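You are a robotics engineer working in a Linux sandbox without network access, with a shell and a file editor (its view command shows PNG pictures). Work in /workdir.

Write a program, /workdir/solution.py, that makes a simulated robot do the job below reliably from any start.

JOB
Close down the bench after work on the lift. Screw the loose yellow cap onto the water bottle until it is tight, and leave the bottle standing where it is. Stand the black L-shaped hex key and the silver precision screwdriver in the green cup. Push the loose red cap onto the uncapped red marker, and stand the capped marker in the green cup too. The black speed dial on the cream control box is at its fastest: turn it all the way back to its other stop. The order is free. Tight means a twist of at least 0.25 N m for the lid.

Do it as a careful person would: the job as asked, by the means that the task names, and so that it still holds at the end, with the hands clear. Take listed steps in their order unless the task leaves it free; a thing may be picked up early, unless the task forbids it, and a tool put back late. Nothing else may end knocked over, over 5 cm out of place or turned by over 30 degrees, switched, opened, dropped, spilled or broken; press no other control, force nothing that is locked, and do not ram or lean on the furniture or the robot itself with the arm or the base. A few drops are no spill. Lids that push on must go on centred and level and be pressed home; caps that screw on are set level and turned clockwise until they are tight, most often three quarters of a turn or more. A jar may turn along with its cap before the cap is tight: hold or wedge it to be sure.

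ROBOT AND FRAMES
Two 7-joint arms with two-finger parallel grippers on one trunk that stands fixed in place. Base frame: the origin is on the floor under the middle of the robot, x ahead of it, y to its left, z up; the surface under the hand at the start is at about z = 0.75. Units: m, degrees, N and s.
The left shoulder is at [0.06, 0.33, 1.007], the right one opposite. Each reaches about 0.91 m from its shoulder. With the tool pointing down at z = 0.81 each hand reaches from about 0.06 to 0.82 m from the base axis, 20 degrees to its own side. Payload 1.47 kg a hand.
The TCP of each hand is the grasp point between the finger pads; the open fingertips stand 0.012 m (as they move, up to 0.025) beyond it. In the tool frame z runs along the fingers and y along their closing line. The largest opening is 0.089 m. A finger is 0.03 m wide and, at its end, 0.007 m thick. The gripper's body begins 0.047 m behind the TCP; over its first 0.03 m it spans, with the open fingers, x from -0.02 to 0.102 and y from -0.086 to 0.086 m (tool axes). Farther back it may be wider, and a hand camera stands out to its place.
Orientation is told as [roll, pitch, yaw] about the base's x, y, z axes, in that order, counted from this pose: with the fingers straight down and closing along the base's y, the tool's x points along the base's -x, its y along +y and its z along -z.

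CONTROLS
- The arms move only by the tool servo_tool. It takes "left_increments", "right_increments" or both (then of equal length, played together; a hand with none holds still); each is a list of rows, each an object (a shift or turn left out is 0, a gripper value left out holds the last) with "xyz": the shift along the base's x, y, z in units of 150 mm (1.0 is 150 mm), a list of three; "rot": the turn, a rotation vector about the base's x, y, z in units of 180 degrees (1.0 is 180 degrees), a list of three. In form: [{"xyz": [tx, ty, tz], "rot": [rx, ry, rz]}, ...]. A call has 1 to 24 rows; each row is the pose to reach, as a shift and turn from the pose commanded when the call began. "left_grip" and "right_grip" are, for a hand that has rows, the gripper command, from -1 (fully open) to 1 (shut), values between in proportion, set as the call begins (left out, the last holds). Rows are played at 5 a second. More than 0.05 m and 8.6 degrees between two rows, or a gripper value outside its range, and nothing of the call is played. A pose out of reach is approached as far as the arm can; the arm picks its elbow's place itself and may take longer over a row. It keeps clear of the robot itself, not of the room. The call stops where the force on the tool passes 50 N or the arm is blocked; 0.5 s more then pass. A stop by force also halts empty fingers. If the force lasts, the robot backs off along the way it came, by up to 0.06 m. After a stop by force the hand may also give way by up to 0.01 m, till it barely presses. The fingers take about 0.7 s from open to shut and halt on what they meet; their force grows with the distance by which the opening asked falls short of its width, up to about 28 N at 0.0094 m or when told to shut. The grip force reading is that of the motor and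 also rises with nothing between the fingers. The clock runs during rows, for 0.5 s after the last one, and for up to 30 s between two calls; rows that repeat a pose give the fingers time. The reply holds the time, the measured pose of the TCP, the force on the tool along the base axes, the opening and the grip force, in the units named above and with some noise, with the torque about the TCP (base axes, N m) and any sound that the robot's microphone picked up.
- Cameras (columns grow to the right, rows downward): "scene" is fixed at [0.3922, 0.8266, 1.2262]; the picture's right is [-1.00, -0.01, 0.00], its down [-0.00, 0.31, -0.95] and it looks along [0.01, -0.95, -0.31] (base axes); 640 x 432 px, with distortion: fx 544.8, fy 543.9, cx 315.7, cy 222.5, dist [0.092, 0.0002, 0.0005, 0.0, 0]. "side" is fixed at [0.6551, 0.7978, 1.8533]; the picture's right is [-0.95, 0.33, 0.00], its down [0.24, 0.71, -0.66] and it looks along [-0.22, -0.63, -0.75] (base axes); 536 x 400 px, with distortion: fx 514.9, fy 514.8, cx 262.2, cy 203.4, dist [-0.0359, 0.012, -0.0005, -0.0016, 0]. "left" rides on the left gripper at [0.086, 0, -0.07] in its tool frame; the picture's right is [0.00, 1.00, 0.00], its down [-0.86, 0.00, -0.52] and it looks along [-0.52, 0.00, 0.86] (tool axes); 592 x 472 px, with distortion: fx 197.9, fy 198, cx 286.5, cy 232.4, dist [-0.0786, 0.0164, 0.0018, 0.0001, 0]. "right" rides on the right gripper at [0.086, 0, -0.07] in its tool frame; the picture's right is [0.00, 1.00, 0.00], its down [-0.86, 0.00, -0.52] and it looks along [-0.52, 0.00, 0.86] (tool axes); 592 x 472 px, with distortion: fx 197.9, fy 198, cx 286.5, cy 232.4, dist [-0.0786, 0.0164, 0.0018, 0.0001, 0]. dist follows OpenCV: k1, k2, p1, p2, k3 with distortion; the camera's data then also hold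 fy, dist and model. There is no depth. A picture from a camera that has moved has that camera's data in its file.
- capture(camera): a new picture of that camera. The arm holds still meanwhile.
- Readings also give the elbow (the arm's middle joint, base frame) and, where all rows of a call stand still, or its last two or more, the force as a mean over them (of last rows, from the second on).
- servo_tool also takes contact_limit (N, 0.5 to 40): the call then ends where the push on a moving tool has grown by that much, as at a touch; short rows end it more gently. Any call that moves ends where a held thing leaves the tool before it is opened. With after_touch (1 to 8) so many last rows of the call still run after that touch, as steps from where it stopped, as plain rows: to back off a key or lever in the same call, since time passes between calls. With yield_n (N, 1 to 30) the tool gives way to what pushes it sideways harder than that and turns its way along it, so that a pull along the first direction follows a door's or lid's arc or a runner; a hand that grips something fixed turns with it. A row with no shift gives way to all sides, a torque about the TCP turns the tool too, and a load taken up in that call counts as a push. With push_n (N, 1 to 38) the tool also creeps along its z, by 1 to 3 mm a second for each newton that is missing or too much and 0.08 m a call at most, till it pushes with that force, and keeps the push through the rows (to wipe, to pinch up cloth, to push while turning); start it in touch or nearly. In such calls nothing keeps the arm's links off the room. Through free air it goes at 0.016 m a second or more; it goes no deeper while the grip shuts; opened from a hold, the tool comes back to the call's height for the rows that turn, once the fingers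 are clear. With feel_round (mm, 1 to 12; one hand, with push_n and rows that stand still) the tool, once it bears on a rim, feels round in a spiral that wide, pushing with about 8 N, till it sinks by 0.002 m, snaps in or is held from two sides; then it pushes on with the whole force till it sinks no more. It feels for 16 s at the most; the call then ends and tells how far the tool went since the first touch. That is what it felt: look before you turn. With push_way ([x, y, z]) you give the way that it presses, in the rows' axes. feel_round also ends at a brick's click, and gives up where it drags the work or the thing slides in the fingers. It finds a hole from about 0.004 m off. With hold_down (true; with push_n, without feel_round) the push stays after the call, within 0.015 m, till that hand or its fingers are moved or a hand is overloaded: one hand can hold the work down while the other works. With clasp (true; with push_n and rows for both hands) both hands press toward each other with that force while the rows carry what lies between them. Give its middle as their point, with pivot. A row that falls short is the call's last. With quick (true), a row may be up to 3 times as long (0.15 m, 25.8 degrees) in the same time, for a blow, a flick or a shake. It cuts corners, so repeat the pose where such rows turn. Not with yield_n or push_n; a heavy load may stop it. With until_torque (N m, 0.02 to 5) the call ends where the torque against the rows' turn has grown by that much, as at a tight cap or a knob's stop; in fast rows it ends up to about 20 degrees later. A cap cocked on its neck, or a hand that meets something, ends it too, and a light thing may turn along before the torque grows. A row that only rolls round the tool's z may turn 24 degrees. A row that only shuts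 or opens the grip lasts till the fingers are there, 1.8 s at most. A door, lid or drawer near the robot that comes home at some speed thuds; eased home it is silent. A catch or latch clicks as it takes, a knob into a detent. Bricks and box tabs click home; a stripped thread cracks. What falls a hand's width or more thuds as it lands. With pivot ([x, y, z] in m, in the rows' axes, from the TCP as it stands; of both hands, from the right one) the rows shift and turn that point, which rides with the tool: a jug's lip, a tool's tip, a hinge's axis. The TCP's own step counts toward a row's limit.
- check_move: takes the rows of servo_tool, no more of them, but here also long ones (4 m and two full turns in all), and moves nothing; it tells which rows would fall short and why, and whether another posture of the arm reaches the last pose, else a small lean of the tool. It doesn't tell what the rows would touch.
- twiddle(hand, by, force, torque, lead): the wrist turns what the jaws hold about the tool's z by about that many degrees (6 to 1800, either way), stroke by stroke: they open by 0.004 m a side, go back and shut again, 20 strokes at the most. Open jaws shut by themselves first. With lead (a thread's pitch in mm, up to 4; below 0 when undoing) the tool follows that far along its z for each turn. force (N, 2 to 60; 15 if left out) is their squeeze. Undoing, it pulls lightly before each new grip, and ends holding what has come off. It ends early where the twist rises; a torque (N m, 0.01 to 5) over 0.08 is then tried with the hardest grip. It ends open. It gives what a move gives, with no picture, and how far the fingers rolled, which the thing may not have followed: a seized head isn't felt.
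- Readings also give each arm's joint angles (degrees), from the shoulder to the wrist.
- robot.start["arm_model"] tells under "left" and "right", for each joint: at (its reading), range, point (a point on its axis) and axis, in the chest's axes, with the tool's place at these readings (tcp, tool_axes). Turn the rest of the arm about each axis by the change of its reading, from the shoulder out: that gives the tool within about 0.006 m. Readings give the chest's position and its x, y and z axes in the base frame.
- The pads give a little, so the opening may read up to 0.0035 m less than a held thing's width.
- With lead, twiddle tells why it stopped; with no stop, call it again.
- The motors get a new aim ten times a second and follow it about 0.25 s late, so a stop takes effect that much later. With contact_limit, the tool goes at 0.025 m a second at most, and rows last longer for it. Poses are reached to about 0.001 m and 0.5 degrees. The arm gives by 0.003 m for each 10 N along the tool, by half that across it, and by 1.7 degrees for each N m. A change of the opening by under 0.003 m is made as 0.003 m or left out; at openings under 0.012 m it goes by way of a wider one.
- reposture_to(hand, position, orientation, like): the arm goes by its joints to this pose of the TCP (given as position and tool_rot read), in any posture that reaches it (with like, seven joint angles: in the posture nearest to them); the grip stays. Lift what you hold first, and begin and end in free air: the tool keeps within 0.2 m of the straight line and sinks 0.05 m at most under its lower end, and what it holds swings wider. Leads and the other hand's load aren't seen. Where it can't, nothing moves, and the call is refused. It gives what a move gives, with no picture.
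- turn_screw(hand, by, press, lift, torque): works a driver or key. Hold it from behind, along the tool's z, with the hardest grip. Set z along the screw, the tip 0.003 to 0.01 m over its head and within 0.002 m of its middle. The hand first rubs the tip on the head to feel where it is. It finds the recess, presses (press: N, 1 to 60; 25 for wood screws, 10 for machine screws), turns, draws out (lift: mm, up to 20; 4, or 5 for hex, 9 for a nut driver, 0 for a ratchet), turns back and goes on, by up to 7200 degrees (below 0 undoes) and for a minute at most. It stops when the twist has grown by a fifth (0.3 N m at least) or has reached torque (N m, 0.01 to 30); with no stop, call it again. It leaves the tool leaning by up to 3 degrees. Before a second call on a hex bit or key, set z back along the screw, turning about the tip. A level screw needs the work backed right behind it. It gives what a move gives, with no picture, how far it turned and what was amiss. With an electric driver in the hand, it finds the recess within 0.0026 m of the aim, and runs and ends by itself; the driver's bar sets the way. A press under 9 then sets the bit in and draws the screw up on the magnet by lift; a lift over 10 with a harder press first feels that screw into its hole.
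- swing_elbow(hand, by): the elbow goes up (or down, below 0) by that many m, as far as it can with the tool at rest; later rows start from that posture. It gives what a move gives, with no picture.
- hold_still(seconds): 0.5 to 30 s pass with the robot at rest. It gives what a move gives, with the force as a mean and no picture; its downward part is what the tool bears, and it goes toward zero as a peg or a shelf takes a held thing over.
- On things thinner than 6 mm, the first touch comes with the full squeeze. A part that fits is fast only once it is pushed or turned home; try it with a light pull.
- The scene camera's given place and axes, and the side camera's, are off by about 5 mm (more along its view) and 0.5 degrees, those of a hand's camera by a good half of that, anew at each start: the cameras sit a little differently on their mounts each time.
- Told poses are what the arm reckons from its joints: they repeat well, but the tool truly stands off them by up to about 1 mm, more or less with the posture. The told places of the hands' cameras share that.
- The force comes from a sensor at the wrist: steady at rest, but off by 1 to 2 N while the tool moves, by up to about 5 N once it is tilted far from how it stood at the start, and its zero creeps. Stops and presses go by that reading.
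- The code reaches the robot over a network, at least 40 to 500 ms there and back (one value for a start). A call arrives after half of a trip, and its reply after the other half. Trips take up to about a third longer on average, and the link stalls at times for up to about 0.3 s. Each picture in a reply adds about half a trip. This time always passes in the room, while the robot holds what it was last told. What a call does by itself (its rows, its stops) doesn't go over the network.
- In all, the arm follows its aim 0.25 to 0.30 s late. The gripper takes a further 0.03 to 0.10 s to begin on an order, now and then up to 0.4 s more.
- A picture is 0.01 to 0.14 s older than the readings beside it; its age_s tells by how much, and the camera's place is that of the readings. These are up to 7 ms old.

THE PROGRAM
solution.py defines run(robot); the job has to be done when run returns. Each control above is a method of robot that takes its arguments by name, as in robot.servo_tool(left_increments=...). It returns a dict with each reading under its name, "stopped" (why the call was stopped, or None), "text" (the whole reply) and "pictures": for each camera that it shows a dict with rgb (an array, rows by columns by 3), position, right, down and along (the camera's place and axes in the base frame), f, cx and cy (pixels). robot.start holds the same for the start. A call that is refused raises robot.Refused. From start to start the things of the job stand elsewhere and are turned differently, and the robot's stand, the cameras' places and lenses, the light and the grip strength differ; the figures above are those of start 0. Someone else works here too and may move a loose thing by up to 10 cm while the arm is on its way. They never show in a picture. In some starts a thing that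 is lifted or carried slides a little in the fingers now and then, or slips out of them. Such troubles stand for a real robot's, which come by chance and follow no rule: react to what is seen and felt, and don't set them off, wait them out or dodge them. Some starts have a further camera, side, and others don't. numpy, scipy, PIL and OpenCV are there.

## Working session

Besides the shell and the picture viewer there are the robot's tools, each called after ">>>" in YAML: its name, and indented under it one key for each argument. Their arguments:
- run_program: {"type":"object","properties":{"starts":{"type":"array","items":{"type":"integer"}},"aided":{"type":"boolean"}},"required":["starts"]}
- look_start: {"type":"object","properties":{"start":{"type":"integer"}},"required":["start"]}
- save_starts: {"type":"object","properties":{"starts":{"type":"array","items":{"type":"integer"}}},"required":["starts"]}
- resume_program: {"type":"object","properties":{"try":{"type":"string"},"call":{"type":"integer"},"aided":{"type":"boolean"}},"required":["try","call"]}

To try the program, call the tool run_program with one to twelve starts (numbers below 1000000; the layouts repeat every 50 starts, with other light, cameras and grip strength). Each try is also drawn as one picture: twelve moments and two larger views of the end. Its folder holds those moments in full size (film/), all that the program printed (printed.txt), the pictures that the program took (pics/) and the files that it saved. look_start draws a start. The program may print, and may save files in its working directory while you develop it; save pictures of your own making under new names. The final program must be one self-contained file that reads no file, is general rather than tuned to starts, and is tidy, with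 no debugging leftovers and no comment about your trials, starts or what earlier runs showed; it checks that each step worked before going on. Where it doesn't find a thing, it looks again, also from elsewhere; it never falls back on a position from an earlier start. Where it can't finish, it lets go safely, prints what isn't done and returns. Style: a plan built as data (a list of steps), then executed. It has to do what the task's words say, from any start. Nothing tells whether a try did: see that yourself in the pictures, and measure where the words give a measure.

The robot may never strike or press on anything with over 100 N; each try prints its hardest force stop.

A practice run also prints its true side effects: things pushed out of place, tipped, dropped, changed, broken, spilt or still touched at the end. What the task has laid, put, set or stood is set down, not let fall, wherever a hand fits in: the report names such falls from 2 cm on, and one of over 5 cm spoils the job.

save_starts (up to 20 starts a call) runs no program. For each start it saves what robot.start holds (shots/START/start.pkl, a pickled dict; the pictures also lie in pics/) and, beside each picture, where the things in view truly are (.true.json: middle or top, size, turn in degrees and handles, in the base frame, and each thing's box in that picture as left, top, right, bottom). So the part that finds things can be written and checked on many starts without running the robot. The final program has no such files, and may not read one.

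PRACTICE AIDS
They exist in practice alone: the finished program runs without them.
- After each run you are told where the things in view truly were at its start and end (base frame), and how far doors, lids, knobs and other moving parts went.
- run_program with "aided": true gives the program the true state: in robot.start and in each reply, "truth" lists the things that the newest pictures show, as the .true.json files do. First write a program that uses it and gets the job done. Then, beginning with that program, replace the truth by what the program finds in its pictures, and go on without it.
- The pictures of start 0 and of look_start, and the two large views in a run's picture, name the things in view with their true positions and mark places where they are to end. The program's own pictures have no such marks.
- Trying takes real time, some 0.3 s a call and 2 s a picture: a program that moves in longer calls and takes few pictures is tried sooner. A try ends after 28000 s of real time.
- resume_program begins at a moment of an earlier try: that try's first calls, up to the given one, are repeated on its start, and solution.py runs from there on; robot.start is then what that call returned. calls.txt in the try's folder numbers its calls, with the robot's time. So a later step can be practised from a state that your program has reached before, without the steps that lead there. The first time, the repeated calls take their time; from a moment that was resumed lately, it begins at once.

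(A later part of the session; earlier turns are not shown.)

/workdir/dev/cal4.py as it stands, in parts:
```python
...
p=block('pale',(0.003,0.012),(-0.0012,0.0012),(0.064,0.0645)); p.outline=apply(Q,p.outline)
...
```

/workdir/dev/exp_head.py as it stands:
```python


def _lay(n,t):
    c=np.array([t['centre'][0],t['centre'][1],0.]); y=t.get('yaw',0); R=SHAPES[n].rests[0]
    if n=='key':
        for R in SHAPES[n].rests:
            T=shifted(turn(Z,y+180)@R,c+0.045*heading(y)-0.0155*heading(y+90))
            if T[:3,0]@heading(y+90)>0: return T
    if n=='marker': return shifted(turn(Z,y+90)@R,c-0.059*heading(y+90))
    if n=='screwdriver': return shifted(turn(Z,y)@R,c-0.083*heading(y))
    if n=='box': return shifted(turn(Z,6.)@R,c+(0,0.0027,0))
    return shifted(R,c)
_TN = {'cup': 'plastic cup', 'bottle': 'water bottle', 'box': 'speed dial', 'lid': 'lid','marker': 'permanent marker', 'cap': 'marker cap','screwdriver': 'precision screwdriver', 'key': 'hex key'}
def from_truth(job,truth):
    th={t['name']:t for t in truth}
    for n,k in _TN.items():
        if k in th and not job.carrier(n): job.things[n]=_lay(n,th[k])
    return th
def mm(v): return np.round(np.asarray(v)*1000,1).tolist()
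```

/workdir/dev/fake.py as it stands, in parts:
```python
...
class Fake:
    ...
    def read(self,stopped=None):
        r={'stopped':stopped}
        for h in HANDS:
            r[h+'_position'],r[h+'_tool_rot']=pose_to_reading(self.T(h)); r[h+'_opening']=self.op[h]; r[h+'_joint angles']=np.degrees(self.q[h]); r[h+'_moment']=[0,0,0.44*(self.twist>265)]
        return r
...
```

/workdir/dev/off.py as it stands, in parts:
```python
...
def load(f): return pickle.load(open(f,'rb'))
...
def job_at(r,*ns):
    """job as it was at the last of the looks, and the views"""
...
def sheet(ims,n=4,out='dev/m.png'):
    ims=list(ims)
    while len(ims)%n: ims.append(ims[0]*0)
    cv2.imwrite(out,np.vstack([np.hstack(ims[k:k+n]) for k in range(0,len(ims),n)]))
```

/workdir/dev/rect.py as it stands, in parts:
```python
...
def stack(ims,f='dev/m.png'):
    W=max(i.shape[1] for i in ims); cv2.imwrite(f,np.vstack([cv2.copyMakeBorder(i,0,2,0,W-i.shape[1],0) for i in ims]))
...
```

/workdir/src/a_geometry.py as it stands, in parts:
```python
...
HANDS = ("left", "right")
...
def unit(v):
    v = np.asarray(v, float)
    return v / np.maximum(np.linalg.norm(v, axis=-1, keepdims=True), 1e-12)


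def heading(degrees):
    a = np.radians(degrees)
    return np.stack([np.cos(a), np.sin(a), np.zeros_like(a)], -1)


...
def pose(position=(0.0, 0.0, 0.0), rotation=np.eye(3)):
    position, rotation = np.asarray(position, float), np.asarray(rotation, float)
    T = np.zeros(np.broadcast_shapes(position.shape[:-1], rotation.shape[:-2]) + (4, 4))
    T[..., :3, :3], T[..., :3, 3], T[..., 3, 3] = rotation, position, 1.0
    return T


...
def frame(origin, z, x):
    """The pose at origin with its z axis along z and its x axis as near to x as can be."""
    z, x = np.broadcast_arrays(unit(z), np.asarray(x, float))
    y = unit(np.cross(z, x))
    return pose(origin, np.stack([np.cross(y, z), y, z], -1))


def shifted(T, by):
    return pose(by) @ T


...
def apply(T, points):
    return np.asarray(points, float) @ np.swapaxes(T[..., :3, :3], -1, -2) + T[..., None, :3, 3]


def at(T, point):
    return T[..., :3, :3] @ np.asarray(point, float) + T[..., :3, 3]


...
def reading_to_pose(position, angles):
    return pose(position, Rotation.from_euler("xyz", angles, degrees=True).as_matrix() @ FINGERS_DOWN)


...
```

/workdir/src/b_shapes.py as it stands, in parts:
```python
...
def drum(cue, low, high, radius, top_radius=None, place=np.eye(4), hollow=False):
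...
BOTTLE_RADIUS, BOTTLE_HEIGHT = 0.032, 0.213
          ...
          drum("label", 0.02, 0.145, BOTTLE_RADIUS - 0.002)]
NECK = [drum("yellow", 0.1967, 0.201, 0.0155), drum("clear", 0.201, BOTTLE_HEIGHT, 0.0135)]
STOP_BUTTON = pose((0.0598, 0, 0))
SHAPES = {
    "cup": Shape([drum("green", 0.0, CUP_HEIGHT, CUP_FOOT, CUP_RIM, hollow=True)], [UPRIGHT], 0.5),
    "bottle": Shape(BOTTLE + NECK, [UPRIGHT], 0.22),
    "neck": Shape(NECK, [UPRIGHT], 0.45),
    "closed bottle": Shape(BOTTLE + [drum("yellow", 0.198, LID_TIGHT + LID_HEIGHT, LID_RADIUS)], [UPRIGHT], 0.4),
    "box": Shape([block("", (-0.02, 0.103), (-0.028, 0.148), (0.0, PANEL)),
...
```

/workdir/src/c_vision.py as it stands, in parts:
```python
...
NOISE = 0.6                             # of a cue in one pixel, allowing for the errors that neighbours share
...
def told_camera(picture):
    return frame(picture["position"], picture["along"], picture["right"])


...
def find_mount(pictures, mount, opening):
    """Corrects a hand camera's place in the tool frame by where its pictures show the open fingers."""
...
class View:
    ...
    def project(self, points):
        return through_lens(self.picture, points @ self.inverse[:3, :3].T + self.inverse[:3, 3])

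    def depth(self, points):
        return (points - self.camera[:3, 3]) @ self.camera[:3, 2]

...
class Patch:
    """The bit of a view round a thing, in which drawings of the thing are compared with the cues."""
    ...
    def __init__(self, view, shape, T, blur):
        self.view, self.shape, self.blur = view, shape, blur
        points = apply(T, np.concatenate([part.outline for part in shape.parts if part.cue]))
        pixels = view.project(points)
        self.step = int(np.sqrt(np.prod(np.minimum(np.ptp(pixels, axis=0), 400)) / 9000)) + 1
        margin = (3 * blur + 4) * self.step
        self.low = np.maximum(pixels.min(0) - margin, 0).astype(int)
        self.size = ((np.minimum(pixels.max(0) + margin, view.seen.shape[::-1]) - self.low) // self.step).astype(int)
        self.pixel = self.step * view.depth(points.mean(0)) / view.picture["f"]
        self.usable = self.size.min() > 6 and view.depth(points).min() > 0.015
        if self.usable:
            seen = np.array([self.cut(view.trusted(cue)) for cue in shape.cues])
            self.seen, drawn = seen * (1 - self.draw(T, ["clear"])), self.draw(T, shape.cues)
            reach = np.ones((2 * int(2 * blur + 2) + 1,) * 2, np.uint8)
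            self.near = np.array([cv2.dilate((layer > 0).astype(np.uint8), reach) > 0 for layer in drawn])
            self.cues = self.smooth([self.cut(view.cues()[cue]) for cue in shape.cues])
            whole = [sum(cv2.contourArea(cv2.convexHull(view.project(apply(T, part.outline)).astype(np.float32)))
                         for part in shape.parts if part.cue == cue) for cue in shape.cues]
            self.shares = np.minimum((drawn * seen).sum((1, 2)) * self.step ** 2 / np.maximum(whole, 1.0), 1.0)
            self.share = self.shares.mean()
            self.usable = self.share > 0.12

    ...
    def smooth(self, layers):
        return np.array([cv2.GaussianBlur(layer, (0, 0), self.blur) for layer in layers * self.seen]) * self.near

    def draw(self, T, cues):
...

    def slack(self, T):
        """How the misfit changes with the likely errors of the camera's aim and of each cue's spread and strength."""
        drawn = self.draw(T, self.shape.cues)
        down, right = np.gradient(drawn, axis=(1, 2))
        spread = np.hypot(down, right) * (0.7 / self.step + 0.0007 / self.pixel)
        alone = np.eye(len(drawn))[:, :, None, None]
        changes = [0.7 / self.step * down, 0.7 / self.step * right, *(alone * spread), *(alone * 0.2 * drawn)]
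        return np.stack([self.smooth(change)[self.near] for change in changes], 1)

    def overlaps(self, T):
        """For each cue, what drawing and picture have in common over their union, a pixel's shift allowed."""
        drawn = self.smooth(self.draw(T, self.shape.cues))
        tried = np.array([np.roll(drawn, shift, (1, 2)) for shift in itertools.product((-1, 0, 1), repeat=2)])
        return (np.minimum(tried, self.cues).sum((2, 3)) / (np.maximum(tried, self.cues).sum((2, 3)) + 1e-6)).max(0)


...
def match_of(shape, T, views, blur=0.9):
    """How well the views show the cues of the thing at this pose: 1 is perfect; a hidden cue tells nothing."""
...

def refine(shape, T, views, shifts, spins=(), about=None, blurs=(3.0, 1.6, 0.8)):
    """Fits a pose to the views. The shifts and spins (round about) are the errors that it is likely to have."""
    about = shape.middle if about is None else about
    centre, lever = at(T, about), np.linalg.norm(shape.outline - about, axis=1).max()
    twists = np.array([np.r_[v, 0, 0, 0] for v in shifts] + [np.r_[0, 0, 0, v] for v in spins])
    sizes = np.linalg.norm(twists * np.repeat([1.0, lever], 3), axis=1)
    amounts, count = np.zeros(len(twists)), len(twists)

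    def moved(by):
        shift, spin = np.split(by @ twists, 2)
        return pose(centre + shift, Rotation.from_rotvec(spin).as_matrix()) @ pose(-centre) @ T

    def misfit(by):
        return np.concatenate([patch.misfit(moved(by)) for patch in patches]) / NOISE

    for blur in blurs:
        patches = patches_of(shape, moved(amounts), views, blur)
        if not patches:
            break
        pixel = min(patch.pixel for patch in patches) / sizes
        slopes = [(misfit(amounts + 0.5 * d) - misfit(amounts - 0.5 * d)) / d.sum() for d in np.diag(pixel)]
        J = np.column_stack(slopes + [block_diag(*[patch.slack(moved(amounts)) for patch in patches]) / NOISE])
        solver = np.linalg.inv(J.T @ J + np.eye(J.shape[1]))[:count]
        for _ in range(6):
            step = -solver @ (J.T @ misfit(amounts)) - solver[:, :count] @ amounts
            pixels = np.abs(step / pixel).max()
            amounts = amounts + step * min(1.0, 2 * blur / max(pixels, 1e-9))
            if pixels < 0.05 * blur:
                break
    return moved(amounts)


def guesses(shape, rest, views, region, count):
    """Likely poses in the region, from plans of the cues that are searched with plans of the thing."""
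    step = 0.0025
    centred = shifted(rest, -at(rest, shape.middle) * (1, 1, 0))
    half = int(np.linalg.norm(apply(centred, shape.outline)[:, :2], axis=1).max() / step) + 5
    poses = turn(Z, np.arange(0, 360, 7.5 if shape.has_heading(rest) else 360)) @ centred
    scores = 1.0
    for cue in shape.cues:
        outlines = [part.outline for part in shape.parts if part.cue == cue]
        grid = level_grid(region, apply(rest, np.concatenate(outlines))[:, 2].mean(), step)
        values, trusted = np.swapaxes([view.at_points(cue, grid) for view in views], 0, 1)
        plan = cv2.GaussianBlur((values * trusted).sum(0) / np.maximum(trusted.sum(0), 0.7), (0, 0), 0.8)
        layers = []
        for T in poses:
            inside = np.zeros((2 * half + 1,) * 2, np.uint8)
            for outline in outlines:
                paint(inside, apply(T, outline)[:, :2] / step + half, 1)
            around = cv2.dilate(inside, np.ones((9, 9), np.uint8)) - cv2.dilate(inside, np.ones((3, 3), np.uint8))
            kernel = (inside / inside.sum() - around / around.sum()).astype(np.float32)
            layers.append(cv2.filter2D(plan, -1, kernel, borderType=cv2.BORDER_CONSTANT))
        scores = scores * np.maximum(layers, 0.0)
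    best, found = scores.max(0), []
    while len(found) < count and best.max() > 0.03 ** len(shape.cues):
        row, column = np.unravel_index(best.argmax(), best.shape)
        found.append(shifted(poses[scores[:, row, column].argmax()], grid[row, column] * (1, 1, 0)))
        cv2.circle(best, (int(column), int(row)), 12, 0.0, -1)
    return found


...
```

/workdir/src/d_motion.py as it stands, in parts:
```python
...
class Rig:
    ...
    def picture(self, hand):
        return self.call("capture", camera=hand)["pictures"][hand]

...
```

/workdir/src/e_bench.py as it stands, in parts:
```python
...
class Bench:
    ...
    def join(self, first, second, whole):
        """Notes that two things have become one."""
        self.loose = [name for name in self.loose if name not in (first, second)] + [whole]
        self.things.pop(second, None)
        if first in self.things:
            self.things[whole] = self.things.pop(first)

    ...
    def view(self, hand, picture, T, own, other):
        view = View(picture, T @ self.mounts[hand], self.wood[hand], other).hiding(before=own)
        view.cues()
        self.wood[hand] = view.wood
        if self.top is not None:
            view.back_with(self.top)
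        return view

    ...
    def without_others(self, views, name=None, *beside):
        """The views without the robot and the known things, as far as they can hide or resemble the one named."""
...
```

View /workdir/dev/m.png

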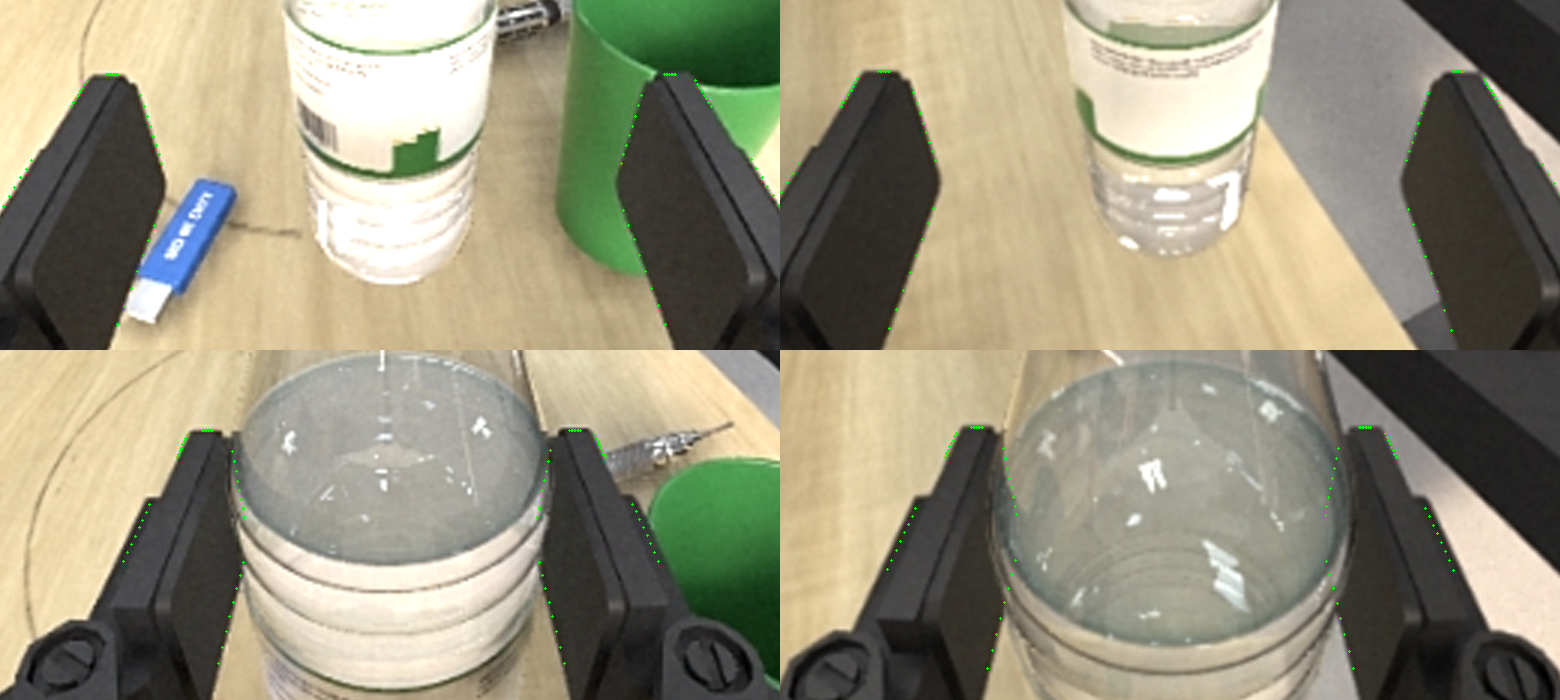

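```bash
cd /workdir; cat > dev/t1.py <<'E'
exec(open('dev/off.py').read())
R={h:[] for h in HANDS}
for i in range(30):
    S=load(f'shots/{i}/start.pkl')
    for h in HANDS:
        T=reading_to_pose(S[h+'_position'],S[h+'_tool_rot']); p=S['pictures'][h]; m=np.linalg.inv(T)@told_camera(p)
        f=find_mount([p],m,S[h+'_opening']); R[h].append(np.r_[(f-m)[:3,3]@m[:3,:3]*1e3,p['f'],S[h+'_opening']*1e3])
for h in HANDS:
    a=np.array(R[h]); print(h,a.mean(0).round(2),a.std(0).round(2)); print(a[:,2].round(1).tolist())
E
python dev/t1.py; cat dev/cal4.py
```

```text
left [-5.000e-02  7.000e-02  5.400e-01  1.979e+02  8.880e+01] [1.85 1.87 3.29 0.   0.08]
[5.1, 8.5, -2.7, 3.4, 4.6, -1.7, -3.6, 0.8, 4.0, 5.7, 1.5, -2.7, 3.7, -0.8, -1.7, -1.5, -0.7, -1.5, -1.9, -2.3, -3.6, 4.7, 2.8, -1.5, -1.4, 1.1, -4.9, 2.5, 2.4, -2.4]
right [  0.45  -0.57   0.61 197.9   88.8 ] [1.94 1.75 2.67 0.   0.08]
[1.1, 1.6, 3.5, 0.8, 4.5, 3.6, 1.5, -1.2, 0.5, 4.1, -2.6, 0.7, -3.7, 0.6, 3.9, -4.7, 5.8, -3.0, -3.2, 2.1, 1.0, -2.5, -0.4, 2.3, -0.2, -1.1, 0.2, 0.7, 4.6, -2.0]
exec(open('dev/cal3.py').read().split('B=pose')[0].replace('print(f,h,v.camera[:3,3].round(3))',''))
B=pose((0.7417,0.0997,TABLE))@turn(Z,6.0)
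def fit(parts,vs,free=(X,Y,Z),axes=()):
    sh=Shape(parts,[]); T=refine(sh,B,vs,free,axes,blurs=(1.6,0.8,0.8)); D=np.linalg.inv(B)@T
    return (at(D,sh.middle)*1000).round(1),round(float(bearing(D[:3,0])),1),[round(match_of(sh,T,[v]),2) for v in vs]
for w in (0.009,0.01):
  for cue,x,y in (('yellow',0.0022,0.0417),('blue',0.0025,0.0762),('green',0.032,0.0762)):
    print(cue,w,*fit([block(cue,(x-w,x+w),(y-w,y+w),(0.044,0.053))],V[:5]))
P=pose((0.0598,0,0))
for lo,hi in((0.066,0.076),(0.068,0.08)):
  print('stop',*fit([drum('red',0.045,lo,0.0075,place=P),drum('red',lo,hi,0.0175,0.016,place=P),drum('yellow',0.0445,0.045,0.0225,place=P)],V))
Q=turn(Z,-35.0)
p=block('pale',(0.003,0.012),(-0.0012,0.0012),(0.064,0.0645)); p.outline=apply(Q,p.outline)
for v in V: 
    g=v.rgb.mean(2); v.cues()['pale']=ramp(g,60,150)
print('pointer',at(Q,(7.5,0,0)).round(1),*fit([p],V[1:3]+V[4:5],axes=(Z,)))
ims=[]
for z in (0.045,0.0645):
  for v in V:
    x,y=np.meshgrid(np.arange(0.022,-0.022,-0.0002),np.arange(0.022,-0.022,-0.0002),indexing='ij')
    g=apply(B@Q,np.stack([x,y,x*0+z],-1)); im=(255*(v.at_points(None,g)[0][...,::-1].clip(0,255)/255)**0.55).astype(np.uint8).copy()
    for a in np.arange(-0.02,0.021,0.005):
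        for b in np.arange(-0.02,0.021,0.005): cv2.circle(im,(int((0.022-b)/0.0002),int((0.022-a)/0.0002)),2 if abs(a)+abs(b)<1e-6 else 0,(255,200,0),-1)
    ims.append(im)
cv2.imwrite('dev/m.png',np.vstack([np.hstack(ims[:6]),np.hstack(ims[6:])]))
```

```bash
cd /workdir; cat > dev/t1.py <<'E'
exec(open('dev/off.py').read())
def big(v,T,rings,size=500,pad=14):
    im=np.clip(v.rgb[...,::-1]*1.3,0,255).astype(np.uint8)
    p=v.project(apply(T,SHAPES['neck'].outline)); c=(p.min(0)+p.max(0))/2; s=np.ptp(p,axis=0).max()*1.4; k=size/s
    M=np.array([[k,0,size/2-k*c[0]],[0,k,size/2-k*c[1]]]); im=cv2.warpAffine(im,M,(size,size),flags=cv2.INTER_CUBIC)
    for r,z,col in rings:
        q=v.project(apply(T,heading(np.arange(0,360,10.))*r+z*Z))@M[:,:2].T+M[:,2]
        for u in q: cv2.circle(im,tuple(np.round(u).astype(int).tolist()),1,col,-1)
    return im
rundir=lambda r:'runs/017_start1'
ims=[]
for n in (23,25,31,32,75,82):
    job,vs=job_at(17,n); Tt=_lay('bottle',job.truth['water bottle']); print(n,job.truth['water bottle']['centre'],vs[0].camera[:3,3].round(4))
    ims+=[big(vs[0],Tt,[(0.0155,0.1967,(255,0,255)),(0.0155,0.201,(255,0,0)),(0.0125,0.213,(0,255,0))])]
sheet(ims,3)
E
python dev/t1.py
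```

```text
23 [0.403, -0.146, 0.856] [ 0.4552 -0.0165  1.067 ]
25 [0.403, -0.146, 0.856] [ 0.4553 -0.0185  0.9682]
31 [0.403, -0.146, 0.857] [ 0.3282 -0.1078  1.0769]
32 [0.403, -0.146, 0.857] [ 0.4273 -0.086   0.9631]
75 [0.401, -0.148, 0.856] [ 0.513  -0.0605  0.9608]
82 [0.4, -0.148, 0.857] [ 0.4599 -0.1029  0.9585]
```

View /workdir/dev/m.png

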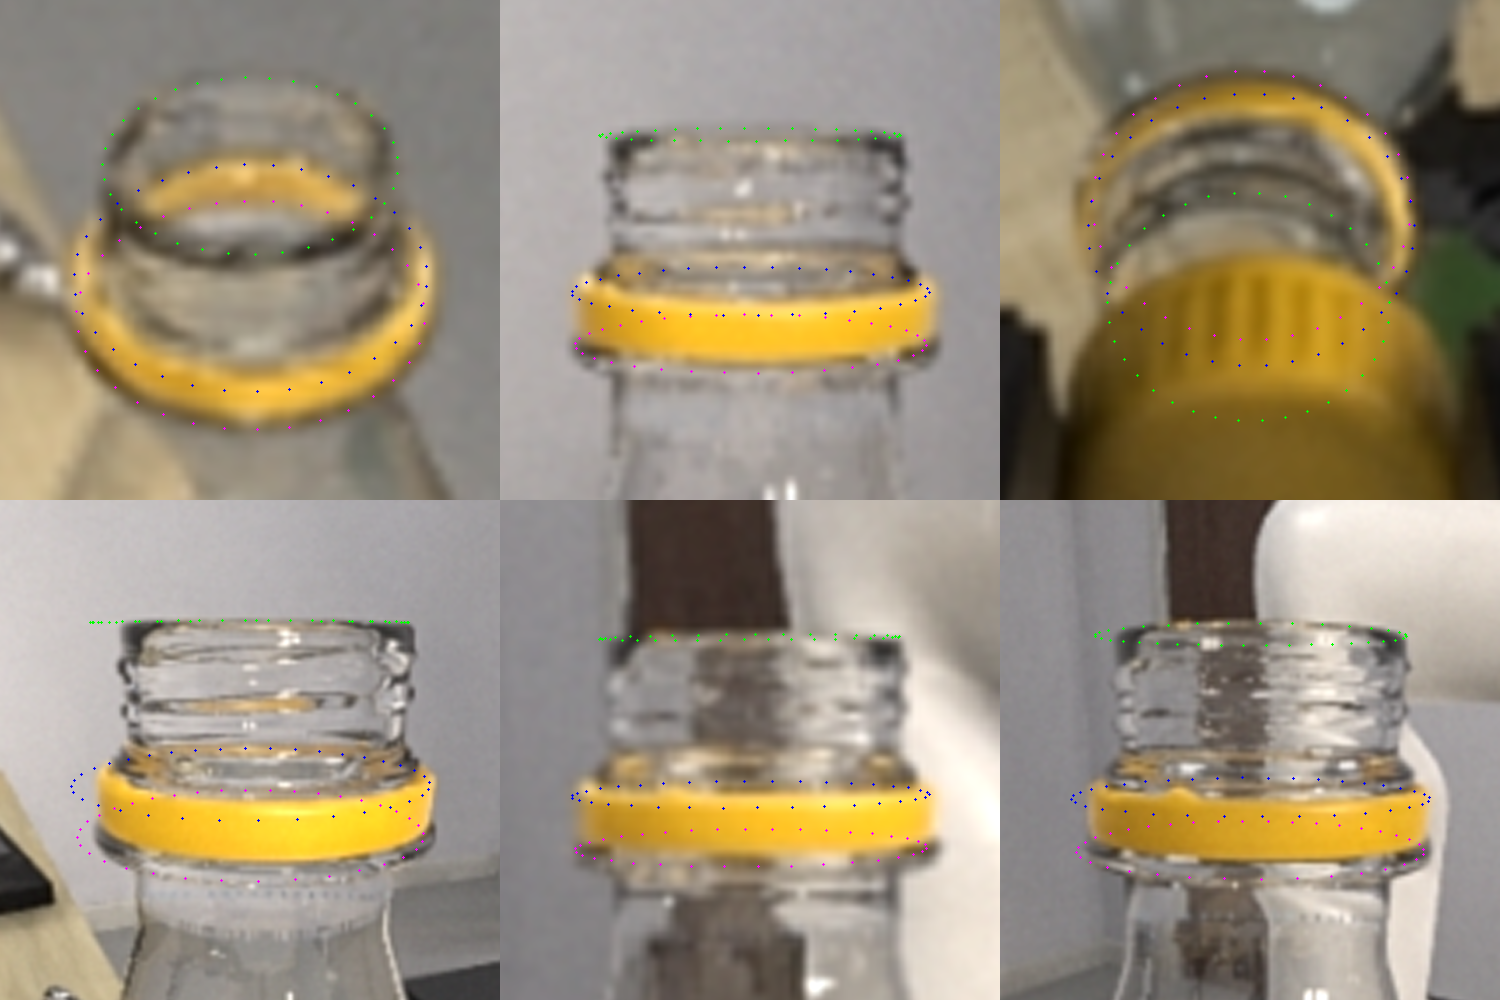

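```bash
cd /workdir; cat > dev/t1.py <<'E'
exec(open('dev/off.py').read())
ims=[]
for d,n in(('runs/017_start0',35),('runs/017_start1',35),('runs/017_start1',85)):
    rundir=lambda r:d
    job,vs=job_at(17,n); v=vs[0]; Tt=_lay('bottle',job.truth['water bottle']); print(job.truth['water bottle'],job.truth['lid'],job.rig.state['left_ft_force'],v.picture.get('age_s'))
    L=pose(np.array(job.truth['lid']['centre'])-0.0065*Z)
    im=cv2.resize(np.clip(v.rgb[...,::-1]*1.3,0,255).astype(np.uint8),None,fx=2.5,fy=2.5,interpolation=cv2.INTER_CUBIC)
    for T,r,z,col in [(Tt,0.0155,0.198,(255,0,255)),(Tt,0.013,0.213,(0,255,0)),(L,0.016,0,(255,0,0)),(Tt,0.032,0.135,(0,0,255)),(Tt,0.031,0.09,(0,255,255))]:
        for u in v.project(apply(T,heading(np.arange(0,360,6.))*r+z*Z))*2.5+.75: cv2.circle(im,tuple(np.round(u).astype(int).tolist()),1,col,-1)
    ims.append(im[130:1130,460:970])
sheet(ims,3)
E
python dev/t1.py
```

```text
{'name': 'water bottle', 'centre': [0.534, -0.027, 0.857], 'size': [0.064, 0.064, 0.213], 'yaw': 8.0, 'tilt': 0, 'foot_top_z': [0.75, 0.963]} {'name': 'lid', 'centre': [0.535, -0.013, 0.973], 'size': [0.032, 0.032, 0.013], 'yaw': 0.0, 'tilt': 0, 'foot_top_z': [0.967, 0.98]} [-0.8, 1.5, 3.0] 0.033
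{'name': 'water bottle', 'centre': [0.403, -0.146, 0.857], 'size': [0.064, 0.064, 0.213], 'yaw': -78.0, 'tilt': 0, 'foot_top_z': [0.75, 0.963]} {'name': 'lid', 'centre': [0.404, -0.142, 0.974], 'size': [0.032, 0.032, 0.013], 'yaw': 95.0, 'tilt': 1, 'foot_top_z': [0.967, 0.981]} [1.0, -0.1, 0.1] 0.052
{'name': 'water bottle', 'centre': [0.4, -0.148, 0.857], 'size': [0.064, 0.064, 0.213], 'yaw': -78.0, 'tilt': 0, 'foot_top_z': [0.75, 0.963]} {'name': 'lid', 'centre': [0.406, -0.144, 0.974], 'size': [0.032, 0.032, 0.013], 'yaw': 66.0, 'tilt': 1, 'foot_top_z': [0.967, 0.981]} [0.7, -0.8, -0.3] 0.032
```

View /workdir/dev/m.png

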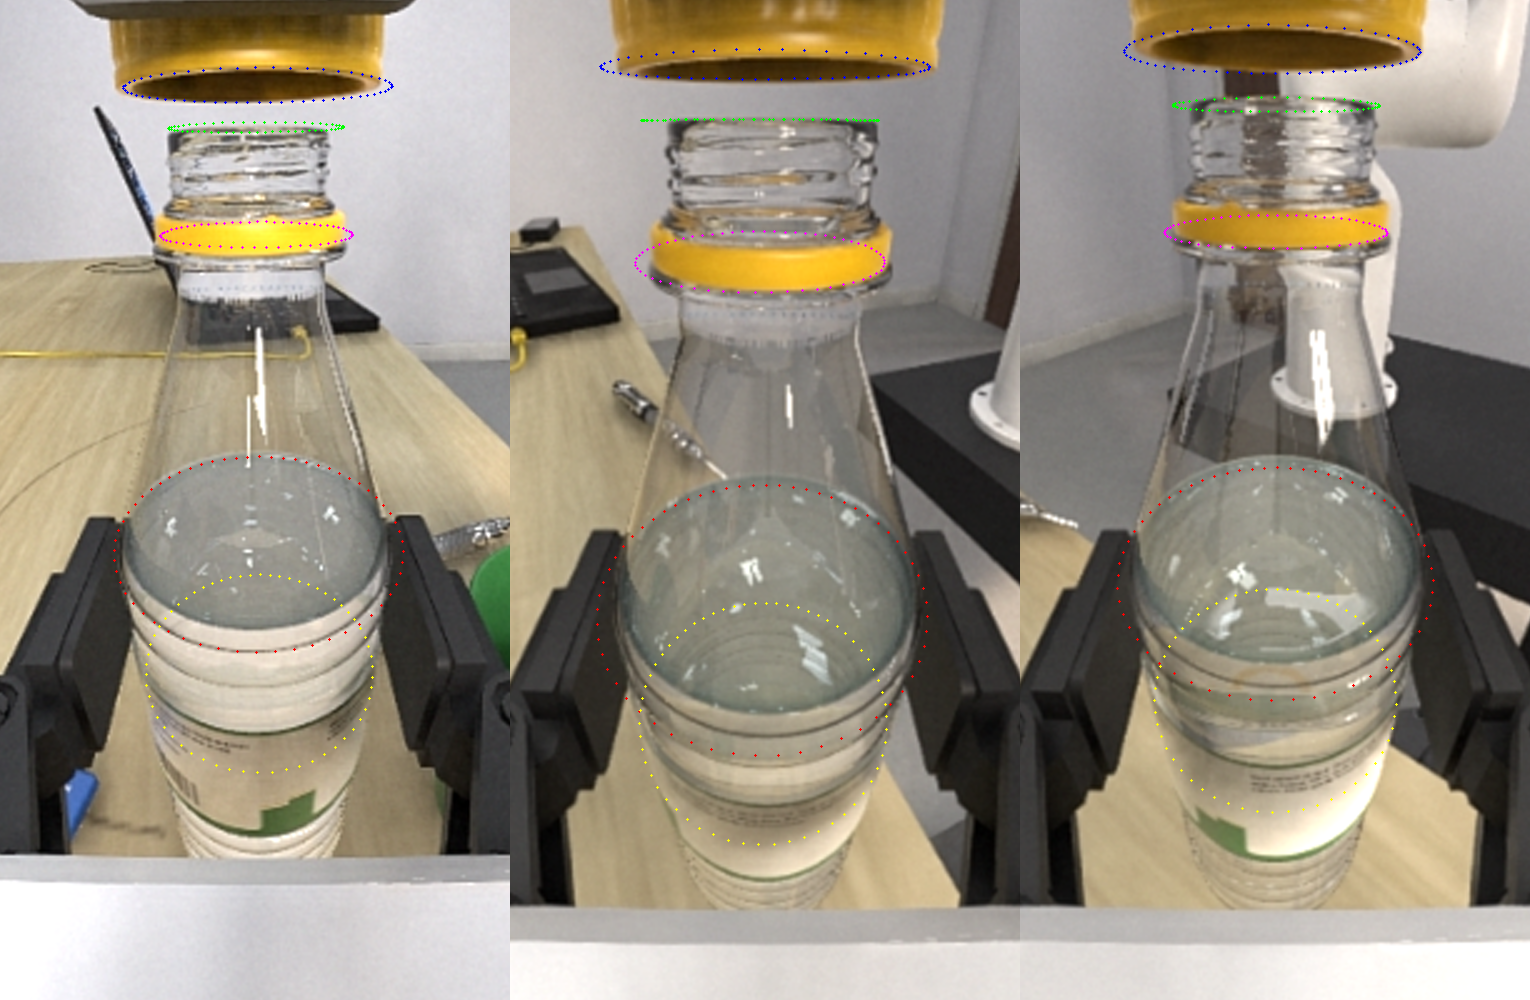

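```bash
cd /workdir; python - <<'E'
s=open('src/b_shapes.py').read()
s=s.replace('''NECK = [drum("yellow", 0.1967, 0.201, 0.0155), drum("clear", 0.201, BOTTLE_HEIGHT, 0.0135)]''','''NECK = [drum("yellow", 0.1976, 0.2018, 0.0152), drum("clear", 0.2018, BOTTLE_HEIGHT, 0.0135)]''')
open('src/b_shapes.py','w').write(s)
s=open('src/c_vision.py').read()
a=s.index('    def slack(self, T):'); b=s.index('    def overlaps')
s=s[:a]+'''    def slack(self, T):
        """How the misfit changes with the likely errors of the camera and of each cue's spread and strength."""
        drawn = self.draw(T, self.shape.cues)
        down, right = np.gradient(drawn, axis=(1, 2))
        rows, columns = np.indices(drawn.shape[1:]) - (self.size[::-1, None, None] - 1) / 2
        aim = np.hypot(0.7 / self.step, 0.0005 / self.pixel)
        zoom = (rows * down + columns * right) * 0.002 / self.depth
        spread = np.hypot(down, right) * (0.7 / self.step + 0.0007 / self.pixel)
        alone = np.eye(len(drawn))[:, :, None, None]
        changes = [aim * down, aim * right, zoom, *(alone * spread), *(alone * 0.2 * drawn)]
        return np.stack([self.smooth(change)[self.near] for change in changes], 1)

'''+s[b:]
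s=s.replace('''        self.pixel = self.step * view.depth(points.mean(0)) / view.picture["f"]
''','''        self.depth = view.depth(points.mean(0))
        self.pixel = self.step * self.depth / view.picture["f"]
''')
open('src/c_vision.py','w').write(s)
E
cat > dev/t3.py <<'E'
exec(open('dev/off.py').read())
import re
for d in sys.argv[1:]:
    L=open(d+'/log.txt').read().splitlines(); have={int(f[-7:-4]) for f in glob.glob(d+'/s*.pkl')}; E=[]
    for l in L:
        if ' neck at' in l and 'lid' not in l:
            n=int(l.split()[0]); ns=[k for k in (n-1,n) if k in have]
            globals()['rundir']=lambda r:d
            job,vs=job_at(0,*ns); Tt=_lay('bottle',job.truth['water bottle'])
            job.things['bottle']=shifted(Tt,(0.002,-0.002,0)); vs=job.without_others(vs,'bottle')
            T=refine(SHAPES['neck'],job.things['bottle'],vs,(0.003*X,0.003*Y,0.001*Z)); m=match_of(SHAPES['neck'],T,vs)
            E.append('%s%s %.2f'%('*'*(len(ns)==1),mm((T-Tt)[:3,3]),m))
    print(' '.join(E))
E
python dev/t3.py runs/017_start0 runs/017_start1
```

```text
*[1.2, 0.2, -1.4] 0.67 *[0.7, -2.0, -0.8] 0.78 [0.9, -1.3, -1.1] 0.68 [1.5, -0.8, -0.9] 0.77 [0.9, -1.1, -0.6] 0.77 *[1.8, 2.7, 0.0] 0.61 *[0.9, -0.9, -0.7] 0.77 [1.1, 1.1, -0.8] 0.71 [1.8, 3.5, -3.4] 0.20 [0.0, -1.5, -0.9] 0.86 [2.1, 3.5, -4.2] 0.11 [0.8, 0.5, -0.7] 0.79 [1.3, 8.5, -2.3] 0.15 [2.1, 3.9, -4.0] 0.11 [2.1, 3.0, -4.1] 0.14 [1.8, 12.8, -2.4] 0.01 *[1.6, 2.3, -0.4] 0.62 *[0.4, -2.3, -1.0] 0.80 [1.5, -0.2, -0.5] 0.70 [1.7, -0.2, -0.7] 0.74 [0.9, -1.3, -0.7] 0.83 [1.3, 1.6, -0.9] 0.67 [0.3, -1.9, -0.8] 0.79 [0.8, -1.3, -1.0] 0.85 [1.1, 0.4, -0.7] 0.76 [0.7, -0.8, -0.8] 0.82 [0.5, -1.1, -0.8] 0.84 *[1.6, 3.0, -0.3] 0.62 *[0.8, -2.3, -1.0] 0.80 [1.6, -0.5, -0.7] 0.75 [1.4, -0.4, -0.7] 0.77 [1.0, -1.1, -0.8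] 0.84 [0.7, -0.4, -0.8] 0.75 [0.9, 0.1, -0.6] 0.74 [0.5, 1.1, -2.1] 0.48 [1.0, 0.6, -0.8] 0.71 [1.0, 0.6, -0.8] 0.72 [0.7, -0.3, -0.9] 0.77
*[1.5, 0.9, 0.3] 0.49 *[0.4, 0.2, -0.1] 0.76 [-0.8, 0.6, -0.0] 0.57 [-0.4, 2.0, -2.5] 0.20 [-4.5, -9.2, 2.0] 0.11 [-2.7, -1.9, 3.9] 0.09 [-2.2, 1.5, 0.3] 0.57 [-4.9, -13.0, 0.2] 0.29 [-3.9, -0.5, 3.2] 0.15 [-1.2, 0.4, -0.2] 0.67 [-0.3, 1.3, 0.0] 0.65 [-3.8, -9.0, 1.7] 0.15 *[1.8, -0.5, -0.2] 0.50 *[0.9, 0.2, -0.1] 0.76 [1.3, 1.3, 0.2] 0.55 [0.6, 2.7, 0.5] 0.60 [2.2, 1.6, -0.6] 0.56 [1.6, 1.2, -0.8] 0.52 [0.3, 0.3, -0.1] 0.69 [2.2, 1.0, -2.7] 0.23 [0.7, 0.5, -3.0] 0.24 [1.8, 0.6, -2.1] 0.38 [2.7, 0.6, -2.8] 0.25 *[1.5, -0.9, -0.4] 0.53 *[0.2, 0.3, -0.1] 0.75 [2.1, -0.8, -1.5] 0.35 [1.5, -0.5, 0.2] 0.62 [1.3, -0.2, 0.2] 0.63 [0.9, 2.9, 0.4] 0.73 [0.5, -0.7, -0.1] 0.62 [-0.3, -0.1, 0.0] 0.67 [0.3, -0.1, 0.2] 0.65 [-0.4, -0.1, 0.1] 0.73 [1.0, 0.1, 0.1] 0.61 [1.1, -1.5, -0.0] 0.60 [0.7, 1.5, 0.6] 0.70 *[0.7, -1.2, -0.6] 0.53 *[0.7, 0.1, -0.1] 0.76 [1.4, 1.1, -0.3] 0.56 [1.7, 1.3, -2.7] 0.26 [1.2, 1.0, -2.7] 0.26 [1.1, 0.5, 0.0] 0.72 [1.9, 1.4, 0.0] 0.63 [1.7, 1.1, -0.0] 0.66 [1.8, 0.6, 0.0] 0.69 [2.1, 1.6, -0.0] 0.61 [1.0, -0.4, 0.1] 0.73 [0.3, -0.1, 0.0] 0.74 *[1.1, -0.7, -0.3] 0.52 *[-0.1, -0.3, 0.1] 0.76 *[1.6, 0.3, 0.1] 0.53 *[-0.4, -0.5, -0.1] 0.76 [-2.1, 0.2, 0.1] 0.56 [-1.7, 0.5, 0.2] 0.67 [-0.8, 0.1, 0.2] 0.72 [0.1, -0.6, -2.9] 0.27 [-0.4, -0.8, -0.1] 0.65 [0.6, 0.6, -1.1] 0.52 [4.9, 6.2, -2.0] 0.07
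```

```bash
cd /workdir; cp src/c_vision.py dev/c_vision_old.py; python - <<'E'
s=open('src/c_vision.py').read()
a=s.index('    def slack(self, T):'); b=s.index('    def overlaps')
s=s[:a]+'''    def slack(self, T):
        """How the misfit changes with the likely errors of each cue's spread and strength."""
        drawn = self.draw(T, self.shape.cues)
        spread = np.hypot(*np.gradient(drawn, axis=(1, 2))) * (0.7 / self.step + 0.0007 / self.pixel)
        alone = np.eye(len(drawn))[:, :, None, None]
        return np.stack([self.smooth(change)[self.near] for change in (*(alone * spread), *(alone * 0.2 * drawn))], 1)

'''+s[b:]
s=s.replace('''        self.depth = view.depth(points.mean(0))
        self.pixel = self.step * self.depth / view.picture["f"]
''','''        self.pixel = self.step * view.depth(points.mean(0)) / view.picture["f"]
''')
a=s.index('def refine('); b=s.index('def guesses(')
s=s[:a]+'''def refine(shape, T, views, shifts, spins=(), about=None, blurs=(3.0, 1.6, 0.8)):
    """Fits a pose to the views. The shifts and spins (round about) are the errors that it is likely to have.

    Besides, each view may see the thing shifted by the error of its own camera.
    """
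    about = shape.middle if about is None else about
    centre, lever = at(T, about), np.linalg.norm(shape.outline - about, axis=1).max()
    twists = block_diag(np.reshape(shifts, (-1, 3)), np.reshape(spins, (-1, 3)))
    count, amounts, seeing = len(twists), np.zeros(len(twists) + 3 * len(views)), []
    for k, view in enumerate(views):
        sight = centre - view.camera[:3, 3]
        axes, distance = frame(centre, sight, view.camera[:3, 0])[:3, :3].T, np.linalg.norm(sight)
        across = np.hypot(0.7 * distance / view.picture["f"], 0.0005)
        effects = np.pad(twists, ((0, 3 * len(views)), (0, 0)))
        effects[count + 3 * k:count + 3 * k + 3, :3] = axes * [[across], [across], [0.002]]
        probes = block_diag(axes * [[1], [1], [distance / lever]], unit(np.reshape(spins, (-1, 3))) / lever)
        seeing.append((view, effects, probes))

    def moved(twist):
        return pose(centre + twist[:3], Rotation.from_rotvec(twist[3:]).as_matrix()) @ pose(-centre) @ T

    def judge(tried):
        misfit = np.concatenate([patch.misfit(moved(tried @ effects)) for patch, effects in patches]) / NOISE
        excused = slack.T @ misfit
        return misfit, misfit @ misfit - excused @ excuse @ excused + tried @ tried

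    for blur in blurs:
        patches, slopes, slacks, in_pixels = [], [], [], []
        for view, effects, probes in seeing:
            twist = amounts @ effects
            patch = Patch(view, shape, moved(twist), blur)
            if patch.usable:
                patches.append((patch, effects))
                in_pixels.append(effects @ np.linalg.pinv(patch.pixel * probes))
                changes = [patch.misfit(moved(twist + half)) - patch.misfit(moved(twist - half))
                           for half in 0.5 * patch.pixel * probes]
                slopes.append((in_pixels[-1] @ changes).T / NOISE)
                slacks.append(patch.slack(moved(twist)) / NOISE)
        if not patches:
            break
        slack = block_diag(*slacks)
        J = np.hstack([np.vstack(slopes), slack])
        excuse, solver = (np.linalg.inv(M.T @ M + np.eye(M.shape[1])) for M in (slack, J))
        (misfit, cost), stride = judge(amounts), 2 * blur
        for _ in range(7):
            step = -(solver @ (J.T @ misfit + np.pad(amounts, (0, slack.shape[1]))))[:len(amounts)]
            pixels = np.abs(step @ np.hstack(in_pixels)).max() + 1e-9
            tried = amounts + step * min(1.0, stride / pixels)
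            new_misfit, new_cost = judge(tried)
            if new_cost < cost:
                amounts, misfit, cost = tried, new_misfit, new_cost
            else:
                stride = min(stride, pixels) / 3
            if min(stride, pixels) < 0.05 * blur:
                break
    return moved(amounts[:count] @ twists)


'''+s[b:]
open('src/c_vision.py','w').write(s)
E
time python dev/t3.py runs/017_start0 runs/017_start1
```

```text
*[1.3, 2.2, -0.6] 0.65 *[0.8, -0.9, -0.8] 0.76 [1.0, -0.9, -0.9] 0.68 [1.3, -0.3, -0.8] 0.77 [0.9, -0.7, -0.7] 0.76 *[1.5, 1.8, -0.6] 0.62 *[1.0, -0.4, -0.8] 0.76 [0.7, 0.8, -0.5] 0.75 [0.5, 0.6, -0.7] 0.80 [0.5, 1.3, -0.6] 0.79 [0.5, 0.2, -0.8] 0.79 [0.5, 0.2, -0.8] 0.79 [0.6, 1.8, -0.6] 0.77 [0.7, 0.9, -0.6] 0.75 [0.6, 1.0, -0.6] 0.76 [0.8, 0.3, -0.8] 0.78 *[1.3, 2.2, -0.5] 0.63 *[0.6, 0.0, -0.9] 0.77 [1.3, -0.1, -0.6] 0.69 [1.5, -0.8, -0.7] 0.76 [1.0, 0.2, -0.6] 0.79 [0.6, 0.1, -0.7] 0.74 [0.7, 0.0, -0.7] 0.76 [1.1, 1.9, -0.7] 0.78 [0.9, 0.6, -0.7] 0.76 [0.9, -0.0, -0.8] 0.80 [0.8, 0.8, -0.7] 0.78 *[1.5, 2.8, -0.7] 0.62 *[0.9, 0.0, -0.9] 0.77 [1.4, -0.5, -0.8] 0.76 [1.4, -0.1, -0.8] 0.76 [1.1, 1.1, -0.7] 0.78 [0.6, -0.3, -0.8] 0.75 [0.6, -0.3, -0.8] 0.75 [0.4, -0.2, -0.7] 0.76 [0.7, -0.3, -0.8] 0.74 [0.6, -0.1, -0.8] 0.75 [0.8, 0.2, -0.8] 0.77
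*[1.4, 0.2, -0.3] 0.50 *[0.1, 0.4, -0.2] 0.76 [0.6, 0.2, 0.2] 0.59 [0.9, 0.9, 0.2] 0.64 [2.0, 2.9, 0.3] 0.66 [0.9, 0.6, 0.0] 0.66 [1.0, 0.8, 0.0] 0.67 [0.6, 1.2, -0.0] 0.72 [0.5, 0.4, 0.0] 0.65 [0.6, 0.7, -0.0] 0.67 [1.1, 0.8, 0.2] 0.65 [2.8, 4.1, 0.5] 0.62 *[1.3, -0.4, -0.1] 0.54 *[-0.2, 0.2, -0.2] 0.77 [1.4, 0.2, 0.2] 0.58 [2.0, 0.7, 0.1] 0.64 [2.3, 0.7, 0.0] 0.66 [1.5, 0.3, 0.0] 0.64 [2.1, 0.8, 0.0] 0.66 [2.4, 0.9, 0.0] 0.65 [1.5, 0.4, -0.1] 0.64 [1.6, 0.3, 0.0] 0.68 [2.2, 0.6, 0.0] 0.68 *[1.3, -0.1, -0.2] 0.53 *[0.4, 0.6, -0.3] 0.75 [1.4, -0.4, 0.3] 0.56 [1.6, -0.1, 0.3] 0.63 [1.6, -0.1, 0.3] 0.62 [1.5, 0.4, 0.3] 0.70 [1.5, 0.5, 0.2] 0.63 [1.5, 0.3, 0.3] 0.62 [1.4, 0.1, 0.3] 0.60 [1.8, 0.5, 0.2] 0.65 [1.3, 0.1, 0.1] 0.59 [1.6, 0.5, 0.2] 0.64 [1.6, 0.5, 0.3] 0.65 *[1.1, -0.2, 0.0] 0.54 *[0.3, 0.6, -0.2] 0.75 [2.1, 0.8, 0.2] 0.61 [2.2, 0.8, 0.2] 0.69 [1.9, 0.7, 0.1] 0.68 [0.8, 0.4, 0.1] 0.73 [1.9, 1.7, 0.1] 0.64 [1.3, 0.9, 0.1] 0.69 [0.9, 0.3, 0.1] 0.74 [2.4, 1.9, 0.1] 0.61 [0.8, 0.5, 0.1] 0.71 [0.8, 0.4, 0.1] 0.72 *[1.5, 0.2, -0.1] 0.49 *[-0.4, 0.0, -0.2] 0.75 *[1.2, 0.2, -0.1] 0.54 *[-0.1, 0.3, -0.2] 0.75 [1.0, 0.2, 0.3] 0.60 [1.4, 1.0, 0.3] 0.67 [1.4, 0.9, 0.3] 0.69 [2.4, 2.2, 0.3] 0.62 [1.5, 0.3, 0.2] 0.64 [1.6, 0.6, 0.2] 0.67 [4.6, 4.4, 0.6] 0.60
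real	0m13.410s
user	0m12.898s
sys	0m0.379s
```

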